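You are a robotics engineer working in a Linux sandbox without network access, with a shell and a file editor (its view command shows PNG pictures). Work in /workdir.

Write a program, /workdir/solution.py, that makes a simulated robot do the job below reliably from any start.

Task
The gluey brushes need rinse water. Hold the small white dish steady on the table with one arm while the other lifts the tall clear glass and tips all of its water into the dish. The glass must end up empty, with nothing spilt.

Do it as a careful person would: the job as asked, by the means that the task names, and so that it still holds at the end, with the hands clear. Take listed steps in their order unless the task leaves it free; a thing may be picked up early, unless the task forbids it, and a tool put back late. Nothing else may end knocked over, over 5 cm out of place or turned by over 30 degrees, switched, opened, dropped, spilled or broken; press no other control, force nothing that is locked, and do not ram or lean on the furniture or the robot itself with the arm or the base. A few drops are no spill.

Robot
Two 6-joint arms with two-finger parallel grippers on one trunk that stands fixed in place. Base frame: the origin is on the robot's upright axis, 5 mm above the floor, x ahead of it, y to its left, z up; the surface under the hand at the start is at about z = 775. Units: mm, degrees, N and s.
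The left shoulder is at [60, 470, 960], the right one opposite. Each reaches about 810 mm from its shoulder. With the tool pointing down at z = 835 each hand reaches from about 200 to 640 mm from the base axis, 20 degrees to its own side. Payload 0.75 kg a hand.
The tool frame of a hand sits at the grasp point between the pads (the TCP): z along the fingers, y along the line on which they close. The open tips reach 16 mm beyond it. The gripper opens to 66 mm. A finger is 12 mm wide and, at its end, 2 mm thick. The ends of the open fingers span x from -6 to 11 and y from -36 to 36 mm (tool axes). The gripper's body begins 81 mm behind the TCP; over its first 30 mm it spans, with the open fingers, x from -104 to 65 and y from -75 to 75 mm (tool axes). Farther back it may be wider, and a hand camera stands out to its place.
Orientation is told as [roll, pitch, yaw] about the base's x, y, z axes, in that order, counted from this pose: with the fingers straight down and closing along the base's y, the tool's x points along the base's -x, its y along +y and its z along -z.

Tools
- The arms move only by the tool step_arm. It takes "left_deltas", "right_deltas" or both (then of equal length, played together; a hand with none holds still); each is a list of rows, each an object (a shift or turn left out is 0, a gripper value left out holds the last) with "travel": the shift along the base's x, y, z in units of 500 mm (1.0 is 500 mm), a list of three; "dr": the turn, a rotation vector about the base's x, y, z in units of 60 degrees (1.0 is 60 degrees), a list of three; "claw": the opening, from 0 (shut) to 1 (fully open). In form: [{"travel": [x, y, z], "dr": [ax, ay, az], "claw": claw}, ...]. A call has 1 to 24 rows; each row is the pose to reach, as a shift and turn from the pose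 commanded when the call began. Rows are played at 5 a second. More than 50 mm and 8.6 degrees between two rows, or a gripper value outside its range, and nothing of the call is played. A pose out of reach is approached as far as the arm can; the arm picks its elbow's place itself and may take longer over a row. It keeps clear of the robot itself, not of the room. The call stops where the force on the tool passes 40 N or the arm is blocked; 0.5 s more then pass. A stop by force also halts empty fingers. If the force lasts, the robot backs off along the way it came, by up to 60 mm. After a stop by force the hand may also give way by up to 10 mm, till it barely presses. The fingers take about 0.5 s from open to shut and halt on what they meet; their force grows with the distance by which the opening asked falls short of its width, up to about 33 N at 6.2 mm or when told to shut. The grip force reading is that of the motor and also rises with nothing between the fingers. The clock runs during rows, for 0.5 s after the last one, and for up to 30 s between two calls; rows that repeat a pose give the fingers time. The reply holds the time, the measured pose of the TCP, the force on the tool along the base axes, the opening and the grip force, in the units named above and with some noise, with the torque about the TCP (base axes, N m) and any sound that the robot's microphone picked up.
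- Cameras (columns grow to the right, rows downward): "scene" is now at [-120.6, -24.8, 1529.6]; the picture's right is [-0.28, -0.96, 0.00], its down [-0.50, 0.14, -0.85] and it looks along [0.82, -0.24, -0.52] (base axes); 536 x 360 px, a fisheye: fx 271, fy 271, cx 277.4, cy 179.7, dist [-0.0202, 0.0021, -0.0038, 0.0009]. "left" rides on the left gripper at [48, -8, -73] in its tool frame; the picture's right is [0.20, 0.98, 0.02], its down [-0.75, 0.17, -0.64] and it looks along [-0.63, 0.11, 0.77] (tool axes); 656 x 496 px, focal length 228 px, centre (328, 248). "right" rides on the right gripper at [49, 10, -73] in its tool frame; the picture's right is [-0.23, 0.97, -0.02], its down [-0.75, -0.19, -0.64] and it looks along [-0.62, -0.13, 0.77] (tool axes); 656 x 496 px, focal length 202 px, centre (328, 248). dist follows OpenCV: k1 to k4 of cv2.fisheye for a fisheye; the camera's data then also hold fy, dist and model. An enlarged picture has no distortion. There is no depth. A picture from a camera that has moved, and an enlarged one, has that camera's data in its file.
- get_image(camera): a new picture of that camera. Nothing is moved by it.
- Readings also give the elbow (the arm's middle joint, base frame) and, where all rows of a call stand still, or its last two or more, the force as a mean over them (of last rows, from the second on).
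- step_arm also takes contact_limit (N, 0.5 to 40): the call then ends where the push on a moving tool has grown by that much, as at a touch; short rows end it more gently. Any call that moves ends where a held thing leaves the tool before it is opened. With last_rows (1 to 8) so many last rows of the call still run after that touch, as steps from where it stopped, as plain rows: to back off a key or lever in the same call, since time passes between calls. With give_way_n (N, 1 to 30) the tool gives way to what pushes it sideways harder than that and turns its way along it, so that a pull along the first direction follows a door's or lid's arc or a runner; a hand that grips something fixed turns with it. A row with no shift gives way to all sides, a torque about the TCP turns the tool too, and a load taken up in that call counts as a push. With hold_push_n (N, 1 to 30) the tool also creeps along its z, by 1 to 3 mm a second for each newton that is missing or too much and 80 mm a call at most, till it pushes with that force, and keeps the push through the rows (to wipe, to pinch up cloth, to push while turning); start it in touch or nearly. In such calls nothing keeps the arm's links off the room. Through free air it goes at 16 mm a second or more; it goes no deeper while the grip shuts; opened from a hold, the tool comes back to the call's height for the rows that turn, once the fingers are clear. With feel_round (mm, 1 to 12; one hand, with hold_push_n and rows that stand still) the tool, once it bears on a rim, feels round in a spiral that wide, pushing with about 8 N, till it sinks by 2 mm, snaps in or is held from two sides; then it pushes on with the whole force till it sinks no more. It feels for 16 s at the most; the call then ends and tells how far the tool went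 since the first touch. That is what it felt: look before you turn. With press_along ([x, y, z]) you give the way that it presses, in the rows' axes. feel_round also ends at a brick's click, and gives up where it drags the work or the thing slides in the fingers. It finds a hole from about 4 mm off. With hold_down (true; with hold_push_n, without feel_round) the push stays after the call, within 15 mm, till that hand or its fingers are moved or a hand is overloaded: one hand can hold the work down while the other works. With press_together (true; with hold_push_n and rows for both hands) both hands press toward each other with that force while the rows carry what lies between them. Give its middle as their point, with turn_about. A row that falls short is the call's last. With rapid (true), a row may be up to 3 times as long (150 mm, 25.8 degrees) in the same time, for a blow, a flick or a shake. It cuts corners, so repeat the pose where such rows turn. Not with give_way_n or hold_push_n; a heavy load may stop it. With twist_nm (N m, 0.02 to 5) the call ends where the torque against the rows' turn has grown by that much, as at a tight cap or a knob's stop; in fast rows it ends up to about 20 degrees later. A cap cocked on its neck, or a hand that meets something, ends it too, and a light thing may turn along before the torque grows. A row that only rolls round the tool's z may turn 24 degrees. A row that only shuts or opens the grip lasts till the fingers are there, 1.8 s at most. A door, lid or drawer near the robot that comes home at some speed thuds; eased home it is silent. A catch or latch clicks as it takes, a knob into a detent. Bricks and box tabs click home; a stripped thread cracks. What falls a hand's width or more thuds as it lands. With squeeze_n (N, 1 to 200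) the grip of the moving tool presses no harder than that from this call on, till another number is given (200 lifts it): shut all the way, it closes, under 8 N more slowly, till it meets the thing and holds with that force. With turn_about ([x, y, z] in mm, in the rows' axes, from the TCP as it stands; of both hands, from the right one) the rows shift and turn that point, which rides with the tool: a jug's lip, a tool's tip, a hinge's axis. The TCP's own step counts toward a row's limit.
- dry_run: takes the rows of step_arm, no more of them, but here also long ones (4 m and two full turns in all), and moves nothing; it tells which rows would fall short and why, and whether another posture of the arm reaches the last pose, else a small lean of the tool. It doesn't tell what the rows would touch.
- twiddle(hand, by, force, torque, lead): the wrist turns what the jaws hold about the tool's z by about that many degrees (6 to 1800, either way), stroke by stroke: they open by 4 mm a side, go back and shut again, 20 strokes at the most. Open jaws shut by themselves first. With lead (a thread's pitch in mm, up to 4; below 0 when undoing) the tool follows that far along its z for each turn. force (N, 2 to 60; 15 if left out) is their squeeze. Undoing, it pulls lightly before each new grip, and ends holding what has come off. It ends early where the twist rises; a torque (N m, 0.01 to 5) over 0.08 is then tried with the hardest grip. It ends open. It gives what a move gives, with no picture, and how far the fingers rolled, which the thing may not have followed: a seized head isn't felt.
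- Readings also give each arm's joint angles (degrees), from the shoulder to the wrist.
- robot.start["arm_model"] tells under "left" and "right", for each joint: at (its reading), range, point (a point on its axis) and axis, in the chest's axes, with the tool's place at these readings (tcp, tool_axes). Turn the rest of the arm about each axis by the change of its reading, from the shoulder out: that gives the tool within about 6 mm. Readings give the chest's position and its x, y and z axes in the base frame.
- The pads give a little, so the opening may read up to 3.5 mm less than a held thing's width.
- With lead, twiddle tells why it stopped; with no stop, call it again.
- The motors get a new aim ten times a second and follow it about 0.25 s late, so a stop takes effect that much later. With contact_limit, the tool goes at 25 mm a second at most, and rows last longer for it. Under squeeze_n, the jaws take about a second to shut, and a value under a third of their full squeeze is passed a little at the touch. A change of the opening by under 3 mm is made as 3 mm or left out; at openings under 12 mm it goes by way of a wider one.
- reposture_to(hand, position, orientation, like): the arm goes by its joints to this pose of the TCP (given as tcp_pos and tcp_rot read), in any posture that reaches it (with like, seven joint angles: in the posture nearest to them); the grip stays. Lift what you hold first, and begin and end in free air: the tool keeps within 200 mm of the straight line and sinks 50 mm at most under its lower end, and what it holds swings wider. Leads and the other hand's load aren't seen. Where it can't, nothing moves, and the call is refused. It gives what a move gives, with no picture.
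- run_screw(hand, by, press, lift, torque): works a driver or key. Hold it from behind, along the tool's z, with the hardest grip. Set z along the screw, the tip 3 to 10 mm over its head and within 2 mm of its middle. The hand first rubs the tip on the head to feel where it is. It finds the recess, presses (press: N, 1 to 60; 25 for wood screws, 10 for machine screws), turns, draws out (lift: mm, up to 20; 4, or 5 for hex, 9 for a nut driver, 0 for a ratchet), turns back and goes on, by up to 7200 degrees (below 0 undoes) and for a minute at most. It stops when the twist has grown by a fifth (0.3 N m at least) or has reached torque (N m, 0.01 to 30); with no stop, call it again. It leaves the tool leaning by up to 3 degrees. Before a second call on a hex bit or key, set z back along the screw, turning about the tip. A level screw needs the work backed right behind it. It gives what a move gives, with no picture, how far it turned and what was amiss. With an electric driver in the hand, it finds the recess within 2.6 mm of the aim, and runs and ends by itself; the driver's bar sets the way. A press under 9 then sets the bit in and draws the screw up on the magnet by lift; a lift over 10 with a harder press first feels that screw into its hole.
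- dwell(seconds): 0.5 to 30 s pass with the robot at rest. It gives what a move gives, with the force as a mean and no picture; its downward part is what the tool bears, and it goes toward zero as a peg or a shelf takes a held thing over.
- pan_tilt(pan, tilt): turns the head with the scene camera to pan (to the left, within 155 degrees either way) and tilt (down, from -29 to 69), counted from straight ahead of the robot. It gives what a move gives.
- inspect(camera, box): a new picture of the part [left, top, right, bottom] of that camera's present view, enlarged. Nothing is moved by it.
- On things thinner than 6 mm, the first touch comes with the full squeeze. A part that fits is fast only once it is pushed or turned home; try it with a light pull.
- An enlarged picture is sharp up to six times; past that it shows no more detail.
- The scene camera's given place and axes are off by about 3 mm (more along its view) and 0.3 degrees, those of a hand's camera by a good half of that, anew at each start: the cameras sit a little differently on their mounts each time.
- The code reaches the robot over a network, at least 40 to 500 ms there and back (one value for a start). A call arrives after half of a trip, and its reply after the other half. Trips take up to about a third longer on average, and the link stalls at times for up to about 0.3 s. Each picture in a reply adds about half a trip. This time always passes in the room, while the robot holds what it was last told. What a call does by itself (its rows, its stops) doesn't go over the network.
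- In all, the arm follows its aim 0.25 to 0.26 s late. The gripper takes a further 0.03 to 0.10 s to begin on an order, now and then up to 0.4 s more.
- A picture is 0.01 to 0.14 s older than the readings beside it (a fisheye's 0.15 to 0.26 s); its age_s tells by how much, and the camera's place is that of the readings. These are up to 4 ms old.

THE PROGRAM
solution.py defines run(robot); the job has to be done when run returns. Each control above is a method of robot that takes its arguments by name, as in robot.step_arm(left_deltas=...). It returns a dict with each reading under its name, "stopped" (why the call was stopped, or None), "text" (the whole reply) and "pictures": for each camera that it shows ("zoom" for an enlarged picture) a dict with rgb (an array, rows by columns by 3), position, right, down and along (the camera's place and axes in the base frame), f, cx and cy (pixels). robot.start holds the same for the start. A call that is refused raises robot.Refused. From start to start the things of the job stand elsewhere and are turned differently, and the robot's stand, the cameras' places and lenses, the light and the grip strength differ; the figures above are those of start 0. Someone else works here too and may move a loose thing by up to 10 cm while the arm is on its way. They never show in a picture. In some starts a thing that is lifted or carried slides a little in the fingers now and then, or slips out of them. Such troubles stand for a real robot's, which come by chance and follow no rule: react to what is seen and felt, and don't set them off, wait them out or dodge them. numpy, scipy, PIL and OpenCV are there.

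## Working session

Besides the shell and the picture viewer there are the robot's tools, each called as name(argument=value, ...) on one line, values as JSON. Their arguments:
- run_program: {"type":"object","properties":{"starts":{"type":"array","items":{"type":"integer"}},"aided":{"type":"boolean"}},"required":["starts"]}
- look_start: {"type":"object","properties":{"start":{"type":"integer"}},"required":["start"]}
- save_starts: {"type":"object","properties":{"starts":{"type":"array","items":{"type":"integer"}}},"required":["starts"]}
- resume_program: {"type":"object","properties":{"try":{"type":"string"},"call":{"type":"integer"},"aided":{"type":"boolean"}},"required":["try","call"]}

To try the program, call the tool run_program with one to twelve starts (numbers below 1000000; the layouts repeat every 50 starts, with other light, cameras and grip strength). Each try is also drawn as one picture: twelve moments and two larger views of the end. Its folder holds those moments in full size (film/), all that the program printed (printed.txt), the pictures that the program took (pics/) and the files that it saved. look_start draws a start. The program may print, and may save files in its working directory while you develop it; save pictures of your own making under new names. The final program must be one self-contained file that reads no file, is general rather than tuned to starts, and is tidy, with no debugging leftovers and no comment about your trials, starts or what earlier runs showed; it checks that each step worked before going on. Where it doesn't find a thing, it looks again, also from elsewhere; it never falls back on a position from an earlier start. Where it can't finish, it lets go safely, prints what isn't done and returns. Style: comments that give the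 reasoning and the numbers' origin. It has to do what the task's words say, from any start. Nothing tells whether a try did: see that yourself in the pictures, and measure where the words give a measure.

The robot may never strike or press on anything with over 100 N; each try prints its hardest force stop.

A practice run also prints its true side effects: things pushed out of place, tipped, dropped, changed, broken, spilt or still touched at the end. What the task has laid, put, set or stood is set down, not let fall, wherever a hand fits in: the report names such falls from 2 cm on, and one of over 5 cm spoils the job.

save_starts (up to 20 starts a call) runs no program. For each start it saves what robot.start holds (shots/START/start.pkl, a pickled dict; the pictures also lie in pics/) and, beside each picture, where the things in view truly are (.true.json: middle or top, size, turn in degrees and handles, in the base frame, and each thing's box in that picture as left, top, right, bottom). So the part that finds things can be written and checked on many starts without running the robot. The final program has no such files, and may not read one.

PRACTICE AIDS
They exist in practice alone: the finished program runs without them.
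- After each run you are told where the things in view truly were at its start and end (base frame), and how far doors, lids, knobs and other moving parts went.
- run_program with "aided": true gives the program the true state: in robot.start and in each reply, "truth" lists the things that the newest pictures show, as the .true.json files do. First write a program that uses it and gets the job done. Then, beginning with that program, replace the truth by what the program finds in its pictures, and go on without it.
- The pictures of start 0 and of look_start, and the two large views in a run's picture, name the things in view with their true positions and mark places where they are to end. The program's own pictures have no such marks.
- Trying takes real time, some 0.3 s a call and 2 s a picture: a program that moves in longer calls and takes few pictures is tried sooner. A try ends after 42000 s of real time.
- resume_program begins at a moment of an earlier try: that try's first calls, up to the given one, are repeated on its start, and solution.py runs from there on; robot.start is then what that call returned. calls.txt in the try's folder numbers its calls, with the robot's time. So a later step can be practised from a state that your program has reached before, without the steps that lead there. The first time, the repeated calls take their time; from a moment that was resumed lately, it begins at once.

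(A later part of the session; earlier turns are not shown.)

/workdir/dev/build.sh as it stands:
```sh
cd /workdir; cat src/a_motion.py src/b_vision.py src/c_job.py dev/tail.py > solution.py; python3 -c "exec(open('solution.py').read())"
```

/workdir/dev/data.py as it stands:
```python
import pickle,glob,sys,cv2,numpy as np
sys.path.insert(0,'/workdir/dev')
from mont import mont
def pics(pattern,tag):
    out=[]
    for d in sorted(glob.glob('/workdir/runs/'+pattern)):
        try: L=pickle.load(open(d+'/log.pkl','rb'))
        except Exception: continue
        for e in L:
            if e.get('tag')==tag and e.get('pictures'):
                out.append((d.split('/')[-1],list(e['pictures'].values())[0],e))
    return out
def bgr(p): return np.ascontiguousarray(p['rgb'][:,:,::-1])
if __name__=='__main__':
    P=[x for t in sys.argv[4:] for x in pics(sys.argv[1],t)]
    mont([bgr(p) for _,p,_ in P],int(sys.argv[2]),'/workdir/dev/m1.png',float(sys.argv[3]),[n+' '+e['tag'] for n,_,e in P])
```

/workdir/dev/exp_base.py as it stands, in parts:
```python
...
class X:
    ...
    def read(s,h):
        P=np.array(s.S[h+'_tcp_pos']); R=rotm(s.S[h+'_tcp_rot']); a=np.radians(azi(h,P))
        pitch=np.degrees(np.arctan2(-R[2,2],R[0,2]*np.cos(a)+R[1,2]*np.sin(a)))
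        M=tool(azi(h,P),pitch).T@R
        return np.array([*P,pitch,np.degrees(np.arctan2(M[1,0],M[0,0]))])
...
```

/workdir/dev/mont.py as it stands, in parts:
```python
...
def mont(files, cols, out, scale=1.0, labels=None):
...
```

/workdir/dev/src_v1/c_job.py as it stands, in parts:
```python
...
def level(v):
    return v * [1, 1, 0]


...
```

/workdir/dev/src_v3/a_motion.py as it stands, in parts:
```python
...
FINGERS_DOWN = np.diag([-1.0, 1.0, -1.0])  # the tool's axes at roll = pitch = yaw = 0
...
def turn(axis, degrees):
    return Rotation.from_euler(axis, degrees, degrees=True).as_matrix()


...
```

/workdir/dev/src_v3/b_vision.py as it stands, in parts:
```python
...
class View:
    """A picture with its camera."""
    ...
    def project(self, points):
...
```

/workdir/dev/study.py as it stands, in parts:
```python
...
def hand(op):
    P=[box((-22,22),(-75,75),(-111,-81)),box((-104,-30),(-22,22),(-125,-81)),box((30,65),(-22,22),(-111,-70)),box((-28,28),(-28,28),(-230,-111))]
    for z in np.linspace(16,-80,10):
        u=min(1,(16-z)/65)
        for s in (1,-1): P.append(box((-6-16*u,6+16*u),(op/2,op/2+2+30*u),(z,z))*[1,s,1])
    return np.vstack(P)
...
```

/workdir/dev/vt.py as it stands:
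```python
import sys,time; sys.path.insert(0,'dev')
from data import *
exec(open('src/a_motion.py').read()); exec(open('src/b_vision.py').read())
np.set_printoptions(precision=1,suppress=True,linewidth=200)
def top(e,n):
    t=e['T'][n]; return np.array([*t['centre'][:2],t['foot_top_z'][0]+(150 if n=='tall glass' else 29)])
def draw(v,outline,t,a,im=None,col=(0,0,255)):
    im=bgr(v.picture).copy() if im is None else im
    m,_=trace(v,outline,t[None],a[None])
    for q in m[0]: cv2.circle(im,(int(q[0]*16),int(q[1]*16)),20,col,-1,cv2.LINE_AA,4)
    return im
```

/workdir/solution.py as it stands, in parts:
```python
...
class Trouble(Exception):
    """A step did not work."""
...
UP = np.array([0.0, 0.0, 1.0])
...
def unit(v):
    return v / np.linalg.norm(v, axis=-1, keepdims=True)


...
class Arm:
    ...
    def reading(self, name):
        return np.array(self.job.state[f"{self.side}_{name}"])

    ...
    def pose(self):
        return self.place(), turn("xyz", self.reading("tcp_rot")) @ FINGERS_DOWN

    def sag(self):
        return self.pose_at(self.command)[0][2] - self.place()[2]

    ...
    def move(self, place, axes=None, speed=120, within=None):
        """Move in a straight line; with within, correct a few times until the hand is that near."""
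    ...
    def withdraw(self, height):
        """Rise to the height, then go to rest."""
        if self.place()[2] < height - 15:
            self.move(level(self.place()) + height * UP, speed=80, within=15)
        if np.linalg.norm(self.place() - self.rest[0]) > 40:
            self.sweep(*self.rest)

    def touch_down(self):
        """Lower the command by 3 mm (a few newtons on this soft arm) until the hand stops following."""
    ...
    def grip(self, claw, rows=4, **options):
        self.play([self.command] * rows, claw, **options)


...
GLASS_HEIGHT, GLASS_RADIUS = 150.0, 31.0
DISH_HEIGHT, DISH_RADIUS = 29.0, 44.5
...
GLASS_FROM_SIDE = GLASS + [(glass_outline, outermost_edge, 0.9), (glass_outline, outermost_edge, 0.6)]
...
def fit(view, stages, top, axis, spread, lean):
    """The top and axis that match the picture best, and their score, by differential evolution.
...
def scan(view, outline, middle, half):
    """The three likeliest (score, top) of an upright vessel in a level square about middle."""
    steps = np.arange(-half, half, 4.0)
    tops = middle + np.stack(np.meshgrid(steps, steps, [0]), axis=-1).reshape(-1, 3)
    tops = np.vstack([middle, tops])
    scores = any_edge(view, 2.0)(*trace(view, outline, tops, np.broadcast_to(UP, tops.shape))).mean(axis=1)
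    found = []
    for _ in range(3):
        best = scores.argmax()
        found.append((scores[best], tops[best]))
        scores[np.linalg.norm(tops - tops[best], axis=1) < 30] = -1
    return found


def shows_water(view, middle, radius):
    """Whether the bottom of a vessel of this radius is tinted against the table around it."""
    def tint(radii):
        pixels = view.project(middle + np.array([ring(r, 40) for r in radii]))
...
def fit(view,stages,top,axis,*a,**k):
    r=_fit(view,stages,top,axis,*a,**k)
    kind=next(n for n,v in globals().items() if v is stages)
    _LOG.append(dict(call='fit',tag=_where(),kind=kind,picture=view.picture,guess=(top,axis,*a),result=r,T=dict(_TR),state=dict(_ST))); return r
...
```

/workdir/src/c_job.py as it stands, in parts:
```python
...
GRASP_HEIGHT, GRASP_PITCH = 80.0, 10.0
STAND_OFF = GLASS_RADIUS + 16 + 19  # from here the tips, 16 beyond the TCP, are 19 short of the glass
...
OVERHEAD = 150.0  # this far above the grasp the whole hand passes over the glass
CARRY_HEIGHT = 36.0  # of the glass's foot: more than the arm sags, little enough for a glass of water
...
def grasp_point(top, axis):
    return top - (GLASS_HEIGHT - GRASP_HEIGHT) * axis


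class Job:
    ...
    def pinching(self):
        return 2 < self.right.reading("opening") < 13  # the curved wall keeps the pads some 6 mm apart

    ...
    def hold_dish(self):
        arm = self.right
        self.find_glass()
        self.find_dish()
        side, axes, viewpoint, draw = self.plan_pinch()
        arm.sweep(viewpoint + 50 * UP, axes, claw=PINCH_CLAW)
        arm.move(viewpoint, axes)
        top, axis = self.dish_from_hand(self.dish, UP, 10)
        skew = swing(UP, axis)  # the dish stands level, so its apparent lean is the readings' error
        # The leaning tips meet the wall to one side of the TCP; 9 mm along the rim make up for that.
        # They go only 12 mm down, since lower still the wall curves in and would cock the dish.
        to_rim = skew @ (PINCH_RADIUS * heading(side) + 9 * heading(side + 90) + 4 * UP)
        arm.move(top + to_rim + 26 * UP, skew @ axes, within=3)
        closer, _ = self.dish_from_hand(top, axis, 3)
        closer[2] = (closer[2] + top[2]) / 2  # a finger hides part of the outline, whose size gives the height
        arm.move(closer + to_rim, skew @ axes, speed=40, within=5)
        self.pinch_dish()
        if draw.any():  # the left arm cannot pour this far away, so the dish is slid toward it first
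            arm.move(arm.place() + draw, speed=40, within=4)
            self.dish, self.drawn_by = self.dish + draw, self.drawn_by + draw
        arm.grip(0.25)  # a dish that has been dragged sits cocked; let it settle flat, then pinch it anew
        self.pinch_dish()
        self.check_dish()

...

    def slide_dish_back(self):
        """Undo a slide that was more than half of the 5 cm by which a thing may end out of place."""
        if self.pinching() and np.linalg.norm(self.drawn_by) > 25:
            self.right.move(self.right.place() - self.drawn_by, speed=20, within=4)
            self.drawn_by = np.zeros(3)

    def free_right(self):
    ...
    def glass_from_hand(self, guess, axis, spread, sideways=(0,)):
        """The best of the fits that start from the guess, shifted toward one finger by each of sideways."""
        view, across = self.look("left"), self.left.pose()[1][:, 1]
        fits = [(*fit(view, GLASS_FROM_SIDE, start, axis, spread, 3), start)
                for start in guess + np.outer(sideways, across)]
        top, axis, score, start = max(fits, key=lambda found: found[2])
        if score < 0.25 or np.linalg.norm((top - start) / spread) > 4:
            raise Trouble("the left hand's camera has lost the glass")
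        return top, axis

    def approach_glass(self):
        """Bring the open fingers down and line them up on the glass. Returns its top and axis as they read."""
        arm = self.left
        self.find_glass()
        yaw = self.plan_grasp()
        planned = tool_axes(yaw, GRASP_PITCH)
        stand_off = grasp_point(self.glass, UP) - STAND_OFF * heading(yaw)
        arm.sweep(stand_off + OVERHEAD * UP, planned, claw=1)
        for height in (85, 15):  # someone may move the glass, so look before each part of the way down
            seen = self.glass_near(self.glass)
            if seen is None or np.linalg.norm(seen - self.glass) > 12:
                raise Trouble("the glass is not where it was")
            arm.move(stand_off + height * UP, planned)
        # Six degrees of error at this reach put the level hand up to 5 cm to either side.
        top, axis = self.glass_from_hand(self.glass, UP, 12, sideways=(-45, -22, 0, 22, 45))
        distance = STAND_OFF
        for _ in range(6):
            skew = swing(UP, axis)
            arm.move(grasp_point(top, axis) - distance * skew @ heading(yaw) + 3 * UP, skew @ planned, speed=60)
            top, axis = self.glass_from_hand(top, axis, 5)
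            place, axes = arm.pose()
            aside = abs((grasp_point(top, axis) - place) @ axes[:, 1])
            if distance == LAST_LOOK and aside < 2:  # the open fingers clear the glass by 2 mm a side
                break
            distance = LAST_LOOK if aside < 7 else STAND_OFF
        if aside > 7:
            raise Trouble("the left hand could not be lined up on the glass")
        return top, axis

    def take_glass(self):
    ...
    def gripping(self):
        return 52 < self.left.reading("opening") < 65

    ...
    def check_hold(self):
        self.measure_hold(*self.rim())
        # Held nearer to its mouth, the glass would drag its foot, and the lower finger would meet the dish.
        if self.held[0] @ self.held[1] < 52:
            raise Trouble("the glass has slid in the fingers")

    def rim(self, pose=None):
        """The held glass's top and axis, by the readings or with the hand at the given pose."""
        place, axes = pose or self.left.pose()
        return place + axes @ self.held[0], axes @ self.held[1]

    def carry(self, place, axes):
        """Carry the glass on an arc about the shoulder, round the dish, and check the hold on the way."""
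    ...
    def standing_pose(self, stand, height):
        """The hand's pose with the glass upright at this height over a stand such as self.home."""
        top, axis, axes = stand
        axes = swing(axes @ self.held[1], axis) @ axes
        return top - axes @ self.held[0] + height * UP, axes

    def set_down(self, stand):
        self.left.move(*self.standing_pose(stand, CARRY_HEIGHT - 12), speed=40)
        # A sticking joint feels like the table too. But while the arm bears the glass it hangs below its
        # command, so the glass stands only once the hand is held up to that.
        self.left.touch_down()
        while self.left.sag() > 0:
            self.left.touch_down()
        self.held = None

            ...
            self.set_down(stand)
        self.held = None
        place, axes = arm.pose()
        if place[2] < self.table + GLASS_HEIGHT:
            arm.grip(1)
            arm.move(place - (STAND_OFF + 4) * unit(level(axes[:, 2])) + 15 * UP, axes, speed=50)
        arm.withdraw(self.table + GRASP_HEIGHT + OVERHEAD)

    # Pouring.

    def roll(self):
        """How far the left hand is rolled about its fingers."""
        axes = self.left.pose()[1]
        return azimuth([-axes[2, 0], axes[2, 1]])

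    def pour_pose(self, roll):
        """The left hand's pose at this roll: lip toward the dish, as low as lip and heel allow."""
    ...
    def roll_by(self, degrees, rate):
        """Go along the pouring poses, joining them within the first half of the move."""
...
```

```bash
cd /workdir && python3 dev/pinch.py '054*'; python3 dev/log.py 054_start77 dish 2>&1 | head -14;  python3 dev/log.py 054_start74 take_glass,free_left 2>&1 | sed -n 22,52p
```

```text
054_start64  sc 0.70 0.52 d1[-7 5 7] d2[-1.7 1.2 -0.3] n1 miss[2 2 -0] Fz 4 push[0 0 0] drag[-0 3 0] op 16.2 gf 0 t0
054_start65  sc 0.65 0.48 d1[4 -5 2] d2[-4.1 -1.3 -0.8] n1 miss[-0 -0 1] Fz 5 push[0 0 0] drag[-3 -1 0] op 16.8 gf 0 t0
054_start66  sc 0.51 0.48 d1[3 0 3] d2[-1.9 -7.3 -0.7] n2 miss[0 -0 0] Fz 6 push[109 -41 0] drag[0 1 0] op 16.7 gf 0 t0
054_start67  sc 0.46 0.41 d1[-9 2 -4] d2[-2.1 1.5 -0.5] n2 miss[-1 1 0] Fz 8 push[16 -30 0] drag[0 0 0] op 16.9 gf 0 t0
054_start69  sc 0.55 0.48 d1[-9 1 -6] d2[1.6 0.9 -0.9] n1 miss[2 0 -2] Fz 6 push[0 0 0] drag[4 0 0] op 16.8 gf 0 t0
054_start70  sc 0.50 0.40 d1[8 -0 1] d2[1.8 -0.8 -2.3] n2 miss[-0 2 -0] Fz 6 push[46 -41 1] drag[-1 -1 -1] op 16.4 gf 0 t0
054_start71  sc 0.52 0.43 d1[6 6 -9] d2[-2.9 -1.1 -1.3] n1 miss[-0 0 1] Fz 6 push[0 0 0] drag[-4 2 0] op 16.0 gf 0 t0
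054_start72  sc 0.65 0.49 d1[-1 -9 8] d2[-1.6 1.6 0.4] n2 miss[1 0 1] Fz 5 push[36 -39 0] drag[1 1 0] op 16.3 gf 0 t0
054_start73  sc 0.65 0.51 d1[10 -9 3] d2[-4.4 -1.6 -0.3] n1 miss[-0 2 -1] Fz 4 push[0 0 0] drag[-1 -0 0] op 16.4 gf 0 t0
054_start74  sc 0.74 0.55 d1[1 -7 -8] d2[-1.5 -1.2 0.3] n1 miss[0 1 -1] Fz 6 push[0 0 0] drag[2 1 0] op 16.3 gf 0 t0
054_start76  sc 0.48 0.39 d1[-6 1 -6] d2[0.1 1.0 -0.8] n2 miss[-1 1 1] Fz 7 push[47 -43 0] drag[0 0 0] op 16.7 gf 0 t0
054_start77  sc 0.54 0.36 d1[3 7 -11] d2[3.7 -2.4 -1.4] n4 miss[1 -1 1] Fz 9 push[75 -39 0] drag[2 6 6] op 16.2 gf 0 t19
054_start77  sc 0.56 0.41 d1[4 -4 -10] d2[-0.6 -1.6 2.5] n3 miss[0 1 0] Fz 1 push[0 0 1] drag[0 0 -1] op 16.7 gf 0 t0
8 8s find/glass_near FIT 0.74 [392 221 931] d [-5.6 -3.1 6.3] tilt 0.0  D[445 -172] z782 t0
11 8s find/dish_near FIT 0.62 [444 -173 810] d [-2.3 -0.5 0.0] tilt 0.0  D[445 -172] z782 t0
13 14s hold_dish/sweep miss [2 1 2] lag [-0.1 0.3 0.7] F [-12 -6 3] 25.9 0.1 D[445 -172] z782 t0
14 15s hold_dish/move miss [-4 -1 -1] lag [0.2 0.0 0.0] F [2 1 7] 25.9 0.2 D[445 -172] z782 t0
15 15s hold_dish/dish_from_hand FIT 0.54 [436 -173 799] d [-7.3 -0.1 -11.1] tilt 3.2  D[445 -172] z782 t0
16 17s hold_dish/move miss [0 1 0] lag [-0.1 0.1 0.1] F [4 1 5] 25.9 0.0 D[445 -172] z782 t0
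17 17s hold_dish/dish_from_hand FIT 0.36 [437 -168 798] d [0.4 4.4 -1.4] tilt 5.1  D[445 -172] z782 t0
18 19s hold_dish/move miss [-1 -1 -2] lag [-0.1 0.1 0.9] F [-10 -6 6] 25.9 0.1 D[445 -172] z782 t0
19 23s pinch_dish/grip [402.5 -192.2 800.4] F [-10 -5 7] 8.1 22.2 D[443 -173] z782 t0
20 26s hold_dish/move miss [5 2 5] lag [-0.2 -0.1 0.4] F [-11 -10 7] 6.8 17.6 D[449 -87] z780 t4
21 27s hold_dish/move miss [2 1 3] lag [-0.3 -0.2 -0.3] F [5 1 8] 6.8 18.0 D[446 -87] z781 t2
22 29s hold_dish/move miss [0 1 1] lag [-0.3 -0.6 -0.4] F [5 1 9] 7.0 19.9 D[444 -88] z782 t0
23 30s hold_dish/grip [398.4 -105.5 795.8] F [3 1 5] 16.2 0.4 D[438 -89] z771 t19
24 37s pinch_dish/grip [398.1 -105.5 795.8] F [-2 -2 7] 15.1 5.9 D[438 -89] z771 t19
56 61s take_glass/glass_from_hand FIT 0.50 [473 317 938] d [-0.9 -0.0 0.4] tilt 2.7 inhand[-73.1 -2.1 -11.8][0.4 -10.4] L[472 299] z787 t0
57 61s measure_hold/glass_from_hand FIT 0.49 [473 317 939] d [0.0 0.1 0.3] tilt 2.8 inhand[-73.4 -2.0 -11.8][0.4 -10.3] L[472 299] z787 t0
58 64s take_glass/move miss [-1 3 -7] lag [0.3 2.3 0.1] F [7 -3 -11] 61.2 29.9 L[469 303] z789 t1
59 64s measure_hold/glass_from_hand FIT 0.46 [470 319 940] d [-2.5 0.7 -28.0] tilt 3.0 inhand[-45.4 -1.4 -9.3][1.1 -10.7] L[469 303] z789 t1
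59 64s take_glass/check_hold TROUBLE ('the glass has slid in the fingers',)
60 66s free_left/move miss [1 -0 1] lag [-0.0 2.3 -0.0] F [8 -4 -17] 61.2 30.1 L[471 303] z824 t1
61 67s free_left/move miss [-2 -3 -1] lag [-0.1 2.4 -0.2] F [9 -4 -14] 61.2 30.2 L[468 301] z822 t1
62 69s set_down/move miss [-2 -1 -6] lag [-0.3 0.7 -0.2] F [2 -2 6] 61.2 29.5 L[467 302] z805 t1
63 70s set_down/touch_down [469.6 317.9 908.2] F [4 -1 6] 61.2 29.6 L[467 303] z803 t1
64 71s set_down/touch_down [469.6 318.2 905.4] F [3 -1 6] 61.2 29.6 L[467 303] z800 t1
65 72s set_down/touch_down [469.3 318.1 902.0] F [3 -2 6] 61.2 30.1 L[467 303] z797 t1
66 73s set_down/touch_down [468.8 318.0 898.5] F [-1 -2 3] 61.2 29.6 L[466 303] z793 t2
67 74s set_down/touch_down [468.5 318.5 894.8] F [1 -2 7] 61.2 30.2 L[466 303] z789 t2
68 75s set_down/touch_down [468.0 318.7 892.0] F [-4 -1 6] 61.2 30.1 L[465 303] z787 t2
69 76s set_down/touch_down [468.0 318.5 891.6] F [-6 2 10] 61.2 30.2 L[466 303] z787 t1
70 77s set_down/touch_down [467.9 318.3 891.6] F [-8 3 13] 61.2 30.2 L[466 303] z787 t1
71 78s set_down/touch_down [468.8 318.0 891.4] F [-9 3 14] 61.2 30.0 L[466 302] z787 t0
72 80s free_left/grip [467.8 318.4 886.2] F [-8 0 6] 66.1 0.0 L[466 302] z787 t0
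73 82s free_left/move miss [-0 1 4] lag [-0.3 1.6 0.0] F [8 -3 -12] 66.1 0.1 L[466 302] z787 t0
74 84s withdraw/move miss [-2 2 1] lag [0.3 1.2 1.3] F [2 -2 -13] 66.1 0.2 L[466 302] z787 t0
75 86s withdraw/sweep miss [-1 2 7] lag [-0.0 -0.3 0.8] F [-12 -2 -2] 66.1 0.1 L[466 302] z787 t0
78 86s find/glass_near FIT 0.72 [467 296 938] d [0.6 -0.3 0.6] tilt 0.0  L[466 302] z787 t0
80 90s approach_glass/sweep miss [1 1 -2] lag [-0.1 1.5 0.0] F [13 -3 -3] 66.1 0.0 L[466 302] z787 t0
81 90s approach_glass/glass_near FIT 0.55 [464 295 940] d [-2.9 -1.2 2.6] tilt 0.0  L[466 302] z787 t0
82 92s approach_glass/move miss [2 -0 -1] lag [-0.1 -0.2 -0.4] F [2 -2 10] 66.1 0.1 L[466 302] z787 t0
83 92s approach_glass/glass_near FIT 0.72 [467 296 938] d [0.2 0.1 -0.2] tilt 0.0  L[466 302] z787 t0
84 94s approach_glass/move miss [3 2 1] lag [0.3 0.1 0.4] F [-4 3 12] 66.1 0.1 L[466 302] z787 t0
85 94s approach_glass/glass_from_hand FIT 0.14 [459 255 954] d [9.4 1.2 16.5] tilt 10.9 inhand[-81.9 -43.4 59.7][-0.9 -20.0] L[466 302] z787 t0
85 94s approach_glass/glass_from_hand FIT 0.35 [477 323 943] d [19.4 47.8 5.2] tilt 5.7 inhand[-69.0 26.4 52.9][4.6 -5.9] L[466 302] z787 t0
85 94s approach_glass/glass_from_hand FIT 0.33 [477 323 944] d [10.0 26.8 6.0] tilt 3.1 inhand[-69.8 25.5 52.2][3.1 -8.3] L[466 302] z787 t0
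85 94s approach_glass/glass_from_hand FIT 0.33 [477 323 944] d [1.8 6.5 6.0] tilt 3.3 inhand[-70.0 25.6 52.4][3.2 -8.2] L[466 302] z787 t0
```

```bash
cd /workdir && cat > dev/slide.py <<'E'
import pickle,sys,glob,numpy as np
def v(x,p=0): return '['+' '.join(f'{a:.{p}f}' for a in x)+']'
for pat in sys.argv[1:]:
  for d in sorted(glob.glob('runs/'+pat)):
    try: L=pickle.load(open(d+'/log.pkl','rb'))
    except Exception: continue
    o=[]
    for e in L:
        if 'small dish' not in e['T']: continue
        D=e['T']['small dish']; s=e['state']
        if e['call']=='move' and e['side']=='right' and s['right_opening']<13: o.append(f"slide{v(e['miss'])} t{D['tilt']}")
        elif e['tag'].endswith(('dish/grip','free_right/grip')): o.append(f"op{s['right_opening']:.0f} z{s['right_tcp_pos'][2]:.0f} t{D['tilt']}")
        elif e['call'] in('aim','poured'): o.append(f"{e['call']} {v(s['right_tcp_pos'])} t{D['tilt']}")
    print(d[5:],'|'.join(o))
E
python3 dev/slide.py '054*' '037*' '051_start6[3]'; python3 dev/log.py 054_start74 take_glass,free_left 2>&1 | sed -n 52,56p
```

```text
054_start64 op26 z1045 t0|op5 z814 t1|op16 z814 t0|op5 z814 t0|aim [426 -105 814] t0|poured [426 -105 814] t0|op26 z814 t0
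054_start65 op26 z1044 t0|op26 z848 t0|op5 z819 t2|op17 z819 t0|op4 z819 t0|aim [386 -8 819] t0|poured [386 -8 819] t0|op26 z820 t0
054_start66 op26 z1043 t0|op6 z821 t0|slide[0 0 0] t1|op17 z821 t0|op5 z821 t1|aim [318 -153 821] t0|poured [318 -153 821] t0|slide[3 -0 2] t0|op26 z822 t0
054_start67 op26 z1043 t0|op26 z847 t0|op6 z804 t0|slide[0 -1 0] t0|op17 z804 t0|op6 z804 t0|aim [335 -160 804] t0|poured [335 -160 804] t0|slide[1 2 0] t0|op27 z803 t0
054_start69 op26 z1044 t0|op6 z810 t0|op17 z809 t0|op6 z810 t0|aim [375 40 810] t0|poured [375 40 810] t0|op26 z808 t0
054_start70 op26 z1044 t0|op26 z849 t0|op5 z811 t4|slide[-1 -2 -0] t4|op16 z810 t0|op6 z811 t0|aim [323 -142 811] t0|poured [322 -142 811] t0|slide[2 2 0] t0|op26 z810 t0
054_start71 op26 z1044 t0|op6 z807 t1|op16 z808 t0|op6 z808 t0|aim [311 -124 808] t0|poured [311 -124 808] t0|op27 z808 t0
054_start72 op26 z1043 t0|op5 z818 t2|slide[-0 0 1] t1|op16 z818 t0|op5 z818 t0|slide[1 1 1] t1|op26 z819 t0
054_start73 op26 z1044 t0|op4 z811 t0|op16 z811 t0|op4 z811 t0|aim [332 -80 811] t0|poured [332 -80 811] t0|op26 z810 t0
054_start74 op26 z1045 t0|op26 z853 t0|op6 z812 t0|op16 z812 t0|op7 z812 t0|aim [396 -52 812] t0|poured [396 -52 812] t0|op27 z812 t0
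054_start76 op26 z1044 t0|op6 z805 t1|slide[-0 -1 1] t0|op17 z803 t0|op6 z804 t0|aim [358 -145 804] t0|poured [358 -145 804] t0|slide[2 1 1] t1|op26 z804 t0
054_start77 op26 z1043 t0|op8 z800 t0|slide[5 2 5] t4|slide[2 1 3] t2|slide[0 1 1] t0|op16 z796 t19|op15 z796 t19|op26 z796 t0|op6 z806 t1|slide[0 -1 0] t1|op17 z806 t0|op6 z806 t0|aim [399 -107 806] t1|poured [399 -107 806] t1|slide[2 3 -1] t1|op27 z805 t0
037_start10 op26 z1044 t0|op26 z848 t0|op6 z805 t0|slide[0 1 2] t2|aim [373 -127 806] t0|poured [373 -127 806] t0|op26 z806 t0
037_start16 op26 z1044 t0|op5 z822 t1|slide[0 -0 1] t1|aim [316 -157 821] t1|poured [316 -157 821] t1|slide[1 2 2] t0|op26 z823 t0
037_start2 op26 z1044 t0|op6 z809 t0|aim [408 -108 809] t1|poured [408 -108 809] t0|op27 z809 t0
037_start3 op26 z1044 t0|op26 z848 t0|op7 z802 t0|slide[2 2 1] t2|aim [371 -107 801] t0|poured [371 -107 801] t0|slide[0 6 1] t0|op26 z800 t0
037_start5 op26 z1044 t0|op26 z853 t0|op5 z812 t0|slide[-3 0 -0] t1|aim [347 -142 812] t2|poured [348 -142 812] t0|op27 z810 t0
051_start63 op26 z1044 t0|op26 z855 t0|op6 z818 t0|slide[0 1 0] t0|aim [413 -106 818] t0|poured [413 -106 818] t0|op26 z814 t0
85 94s approach_glass/glass_from_hand FIT 0.33 [477 323 944] d [1.8 6.5 6.0] tilt 3.3 inhand[-70.0 25.6 52.4][3.2 -8.2] L[466 302] z787 t0
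85 94s approach_glass/glass_from_hand FIT 0.35 [478 323 943] d [-6.1 -14.1 5.0] tilt 5.9 inhand[-69.2 26.5 53.2][4.7 -5.7] L[466 302] z787 t0
85 94s approach_glass/glass_from_hand TROUBLE ("the left hand's camera has lost the glass",)
86 96s free_left/grip [408.7 323.7 883.4] F [-5 3 12] 66.1 0.1 L[466 302] z787 t0
87 99s free_left/move miss [-1 1 -0] lag [0.4 1.2 -0.1] F [5 -5 -14] 66.1 0.0 L[466 302] z787 t0
```

```bash
cd /workdir && cat > dev/lat.py <<'E'
import pickle,sys,glob,numpy as np
from scipy.spatial.transform import Rotation as Rot
def v(x,p=0): return '['+' '.join(f'{a:.{p}f}' for a in x)+']'
R=[]
for pat in sys.argv[1:]:
  for d in sorted(glob.glob('runs/'+pat)):
    try: L=pickle.load(open(d+'/log.pkl','rb'))
    except Exception: continue
    last=None;o=[]
    def inh(e):
        s=e['state'];t,a,sc=e['result']; A=Rot.from_euler('xyz',s['left_tcp_rot'],degrees=True).as_matrix()@np.diag([-1,1,-1])
        return A.T@(t-70*a-s['left_tcp_pos']),A
    G=lambda e:np.array(e['T']['tall glass']['centre'])
    for e in L:
        if e['call']=='fit' and e['tag'].endswith('approach_glass/glass_from_hand'): last=e
        if last and e['call']=='move' and e['tag'].endswith('take_glass/move'): m=e
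        if last and e['call']=='fit' and e['tag'].endswith('take_glass/glass_from_hand'):
            h0,A=inh(last); h1,_=inh(e)
            d1=A.T@(G(m)-G(last)); d2=A.T@(G(e)-G(last)); hand=A.T@(np.array(e['state']['left_tcp_pos'])-m['state']['left_tcp_pos'])+A.T@m['miss']
            o.append(f"pushed z{d1[2]:.0f} y{d2[1]:.1f} hand{hand[1]:.1f} in{h1[1]:.1f} t{m['T']['tall glass']['tilt']}"); R.append([d1[2],d2[1],hand[1],d2[1]-hand[1],h1[1]]); last=None
    print(d[5:],' | '.join(o))
R=np.array(R); print(R.mean(0).round(1),R.std(0).round(1)); print(np.corrcoef(R.T).round(2))
E
python3 dev/lat.py '037*' '051*' '054*'
```

```text
037_start10 pushed z2 y-4.5 hand-1.7 in-0.3 t0
037_start16 pushed z0 y1.4 hand2.9 in-0.8 t0 | pushed z0 y-1.4 hand-0.1 in-0.8 t0
037_start2 pushed z0 y-0.7 hand-3.1 in-0.1 t0 | pushed z0 y0.6 hand-1.6 in-0.6 t0
037_start3 pushed z8 y-4.9 hand0.8 in-2.5 t0
037_start5 pushed z0 y1.4 hand-0.8 in-0.8 t0
051_start50 pushed z0 y-1.4 hand2.4 in-1.6 t0
051_start51 pushed z2 y-3.1 hand-0.4 in-2.5 t0
051_start54 pushed z0 y0.0 hand1.2 in-2.4 t0 | pushed z0 y-2.8 hand-0.5 in-2.5 t0 | pushed z0 y-0.7 hand0.6 in-2.7 t0
051_start56 pushed z5 y-4.5 hand-0.8 in-3.0 t0
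051_start57 pushed z9 y-5.7 hand-1.0 in-4.4 t0
051_start58 pushed z1 y-1.2 hand0.9 in-1.9 t0
051_start59 pushed z3 y-3.5 hand2.0 in-1.2 t0
051_start61 pushed z7 y-6.7 hand-2.2 in-3.4 t0 | pushed z8 y-6.1 hand-0.7 in-3.4 t0
051_start62 pushed z4 y-3.4 hand-0.4 in-1.4 t0
051_start63 pushed z0 y2.8 hand3.9 in-0.1 t0
054_start64 pushed z0 y-2.2 hand-0.4 in-0.7 t0
054_start65 pushed z1 y-3.0 hand0.6 in-1.5 t0
054_start66 pushed z1 y-1.6 hand-0.9 in-0.7 t0
054_start67 pushed z2 y-2.0 hand2.8 in-3.3 t0
054_start69 pushed z0 y-1.0 hand-2.1 in-1.4 t0
054_start70 pushed z5 y-5.7 hand-1.9 in-2.2 t0 | pushed z7 y-6.1 hand-2.1 in-2.5 t0 | pushed z7 y-5.2 hand-0.7 in-2.3 t0
054_start71 pushed z0 y0.0 hand1.9 in-2.0 t0 | pushed z0 y-0.8 hand1.0 in-2.5 t0
054_start72 pushed z12 y-6.1 hand-0.5 in-5.0 t0
054_start73 pushed z0 y0.0 hand-0.2 in-1.8 t0
054_start74 pushed z0 y1.3 hand1.7 in-2.5 t0 | pushed z0 y-0.9 hand-1.3 in-2.4 t0 | pushed z0 y-0.9 hand-0.1 in-2.8 t0
054_start76 pushed z2 y-2.7 hand2.1 in-2.5 t0 | pushed z9 y-4.6 hand0.1 in-1.6 t0 | pushed z8 y-3.7 hand1.1 in-2.7 t0
054_start77 pushed z0 y-2.8 hand-2.0 in-1.8 t0 | pushed z0 y-1.4 hand-1.1 in-1.8 t0 | pushed z0 y-2.2 hand-1.1 in-1.7 t0
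[ 2.5 -2.3 -0.  -2.3 -2. ] [3.4 2.4 1.6 2.2 1.1]
[[ 1.   -0.82 -0.17 -0.75 -0.62]
 [-0.82  1.    0.42  0.76  0.55]
 [-0.17  0.42  1.   -0.27  0.01]
 [-0.75  0.76 -0.27  1.    0.57]
 [-0.62  0.55  0.01  0.57  1.  ]]
```

```bash
cd /workdir && cat > dev/tips.py <<'E'
exec(open('/workdir/dev/vt.py').read())
ims=[];lab=[]
for r in ('054_start72','054_start64'):
    L=pickle.load(open('runs/'+r+'/log.pkl','rb'))
    i=next(i for i,e in enumerate(L) if e['call']=='fit' and e['tag'].endswith('take_glass/glass_from_hand'))
    a=[e for e in L[:i] if e['call']=='fit'][-1]
    for e in (a,L[i]):
        v=View(e['picture']); im=draw(v,glass_outline,*e['result'][:2]); s=e['state']
        A=turn('xyz',s['left_tcp_rot'])@FINGERS_DOWN; p=np.array(s['left_tcp_pos']); o=s['left_opening']/2
        for y in (-o,0,o):
            for x in (-6,6):
                q=v.project(p+A@[x,y,16]); cv2.circle(im,(int(q[0]),int(q[1])),2,(0,255,0),-1)
        ims.append(im); lab.append(r)
mont(ims,2,'dev/m1.png',1.15,lab)
E
python3 dev/tips.py
```

```text
(no output)
```

View /workdir/dev/m1.png

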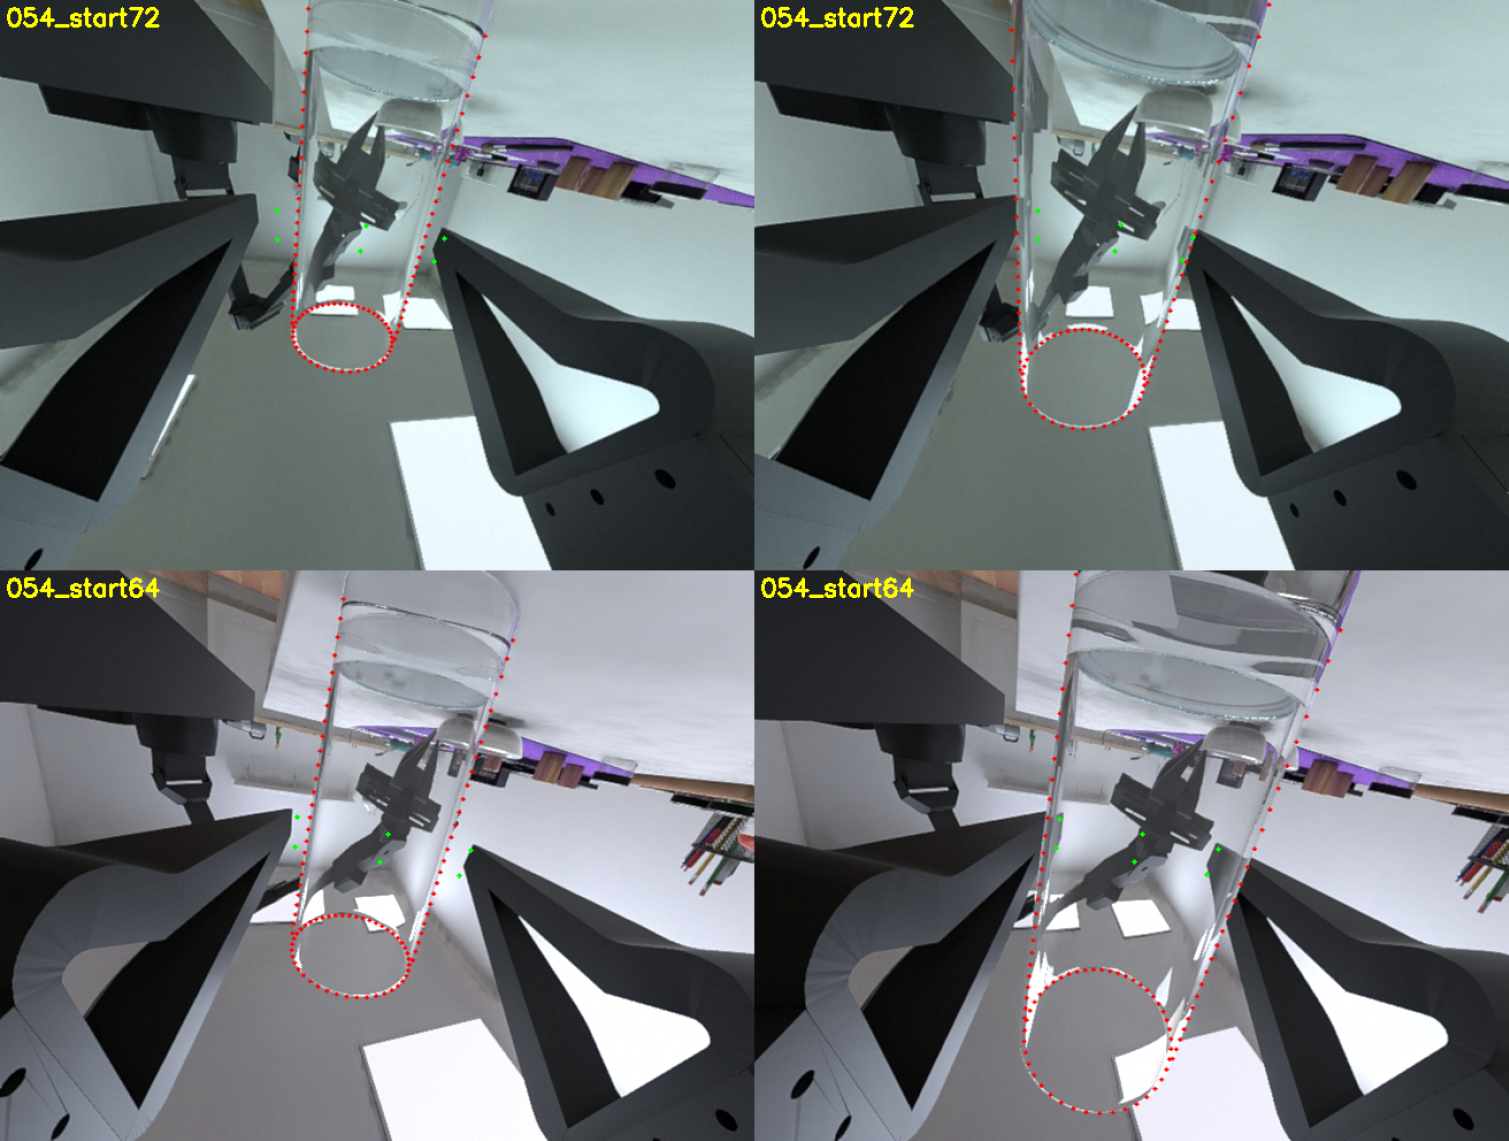

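```bash
cd /workdir && python3 - <<'E'
p='src/c_job.py'; s=open(p).read()
def rep(a,b):
    global s
    assert s.count(a)==1,a
    s=s.replace(a,b)
rep('''        return 2 < self.right.reading("opening") < 13  # the curved wall keeps the pads some 6 mm apart''',
'''        """The curved wall keeps the pads some 6 mm apart, a cocked one farther."""
        return 2 < self.right.reading("opening") < 11''')
rep("arm.move(arm.place() + draw, speed=40, within=4)\n            self.dish, self.drawn_by = self.dish + draw, self.drawn_by + draw\n","self.slide_dish(draw)\n")
rep('''    def slide_dish_back(self):''','''    def slide_dish(self, shift):
        """Slowly, as it may hold water, and rather a little high: pressing on the rim would tip it."""
        self.right.move(self.right.place() + shift + UP, speed=25)
        self.dish, self.drawn_by = self.dish + shift, self.drawn_by + shift

    def slide_dish_back(self):''')
rep('''            self.right.move(self.right.place() - self.drawn_by, speed=20, within=4)
            self.drawn_by = np.zeros(3)
''','''            self.slide_dish(-self.drawn_by)
''')
a=s.index("        fits = [(*fit(view, GLASS_FROM_SIDE"); b=s.index("    def approach_glass")
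s=s[:a]+'''        found = []
        for start in guess + np.outer(sideways, across):
            top, seen_axis, score = fit(view, GLASS_FROM_SIDE, start, axis, spread, 3)
            if score > 0.25 and np.linalg.norm((top - start) / spread) < 4:
                found.append((score, top, seen_axis))
        if not found:
            raise Trouble("the left hand's camera has lost the glass")
        _, top, axis = max(found, key=lambda scored: scored[0])
        return top + 2 * across, axis  # this camera sees the middle between the pads 2 mm beside the TCP

'''+s[b:]
a=s.index("    def set_down"); b=s.index("    # Pouring.")
s=s[:a]+'''    def set_down(self):
        # A sticking joint feels like the table too. But while the arm bears the glass it hangs below its
        # command, so the glass stands only once the hand is held up to that.
        self.left.touch_down()
        while self.left.sag() > 0:
            self.left.touch_down()
        self.held = None

    def put_back(self):
        if self.held is None:
            self.take_glass()
        else:
            self.roll_by(-50, 25)
            self.roll_by(-self.roll(), 30)
            self.check_hold()
        self.carry(*self.standing_pose(self.home, CARRY_HEIGHT))
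        self.left.move(*self.standing_pose(self.home, CARRY_HEIGHT - 12), speed=40)
        self.set_down()

    def free_left(self):
        """Stand the glass on the table if it is still carried, let go, back off and go to rest."""
        arm = self.left
        if self.held is not None and self.gripping():
            away = level(grasp_point(*self.rim()) + self.offset - self.dish)
            spot = level(self.dish) + unit(away) * max(np.linalg.norm(away), DISH_RADIUS + GLASS_RADIUS + 25)
            stand = spot + (self.table + GLASS_HEIGHT) * UP - self.offset, self.skew.T @ UP, arm.pose()[1]
            place, axes = self.standing_pose(stand, CARRY_HEIGHT)
            if abs(self.roll()) > 15:
                arm.move(place, speed=40)  # up first: the heel swings down as a tipped glass is righted
            else:
                place[2] = arm.place()[2]  # lifting would draw a sliding glass farther out of the fingers
            arm.move(place, axes, speed=60)
            self.set_down()
        self.held = None
        place, axes = arm.pose()
        if place[2] < self.table + GLASS_HEIGHT + 50:  # the fingers may be round the glass
            arm.grip(1)
            arm.move(place - (STAND_OFF + 4) * unit(level(axes[:, 2])) + 15 * UP, axes, speed=50)
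        arm.withdraw(self.table + GRASP_HEIGHT + OVERHEAD)

'''+s[b:]
open(p,'w').write(s)
E
sh dev/build.sh; awk 'length>120' solution.py | head -3
```

```text
        if f.f_code.co_filename.endswith('solution.py') and not f.f_code.co_name.startswith(('_','<')) and f.f_code.co_name not in('call','run','do','play','follow','look'): n.append(f.f_code.co_name)
            _LOG.append(dict(start={a:b for a,b in s.start.items() if a!='pictures'} if s._n==1 else None,call=name,n=s._n,tag=_where(),T=dict(_TR),state=dict(_ST),pictures=r.get('pictures'),text=r['text'],stopped=r.get('stopped')))
    _LOG.append(dict(call='fit',tag=_where(),kind=kind,picture=view.picture,guess=(top,axis,*a),result=r,T=dict(_TR),state=dict(_ST))); return r
```

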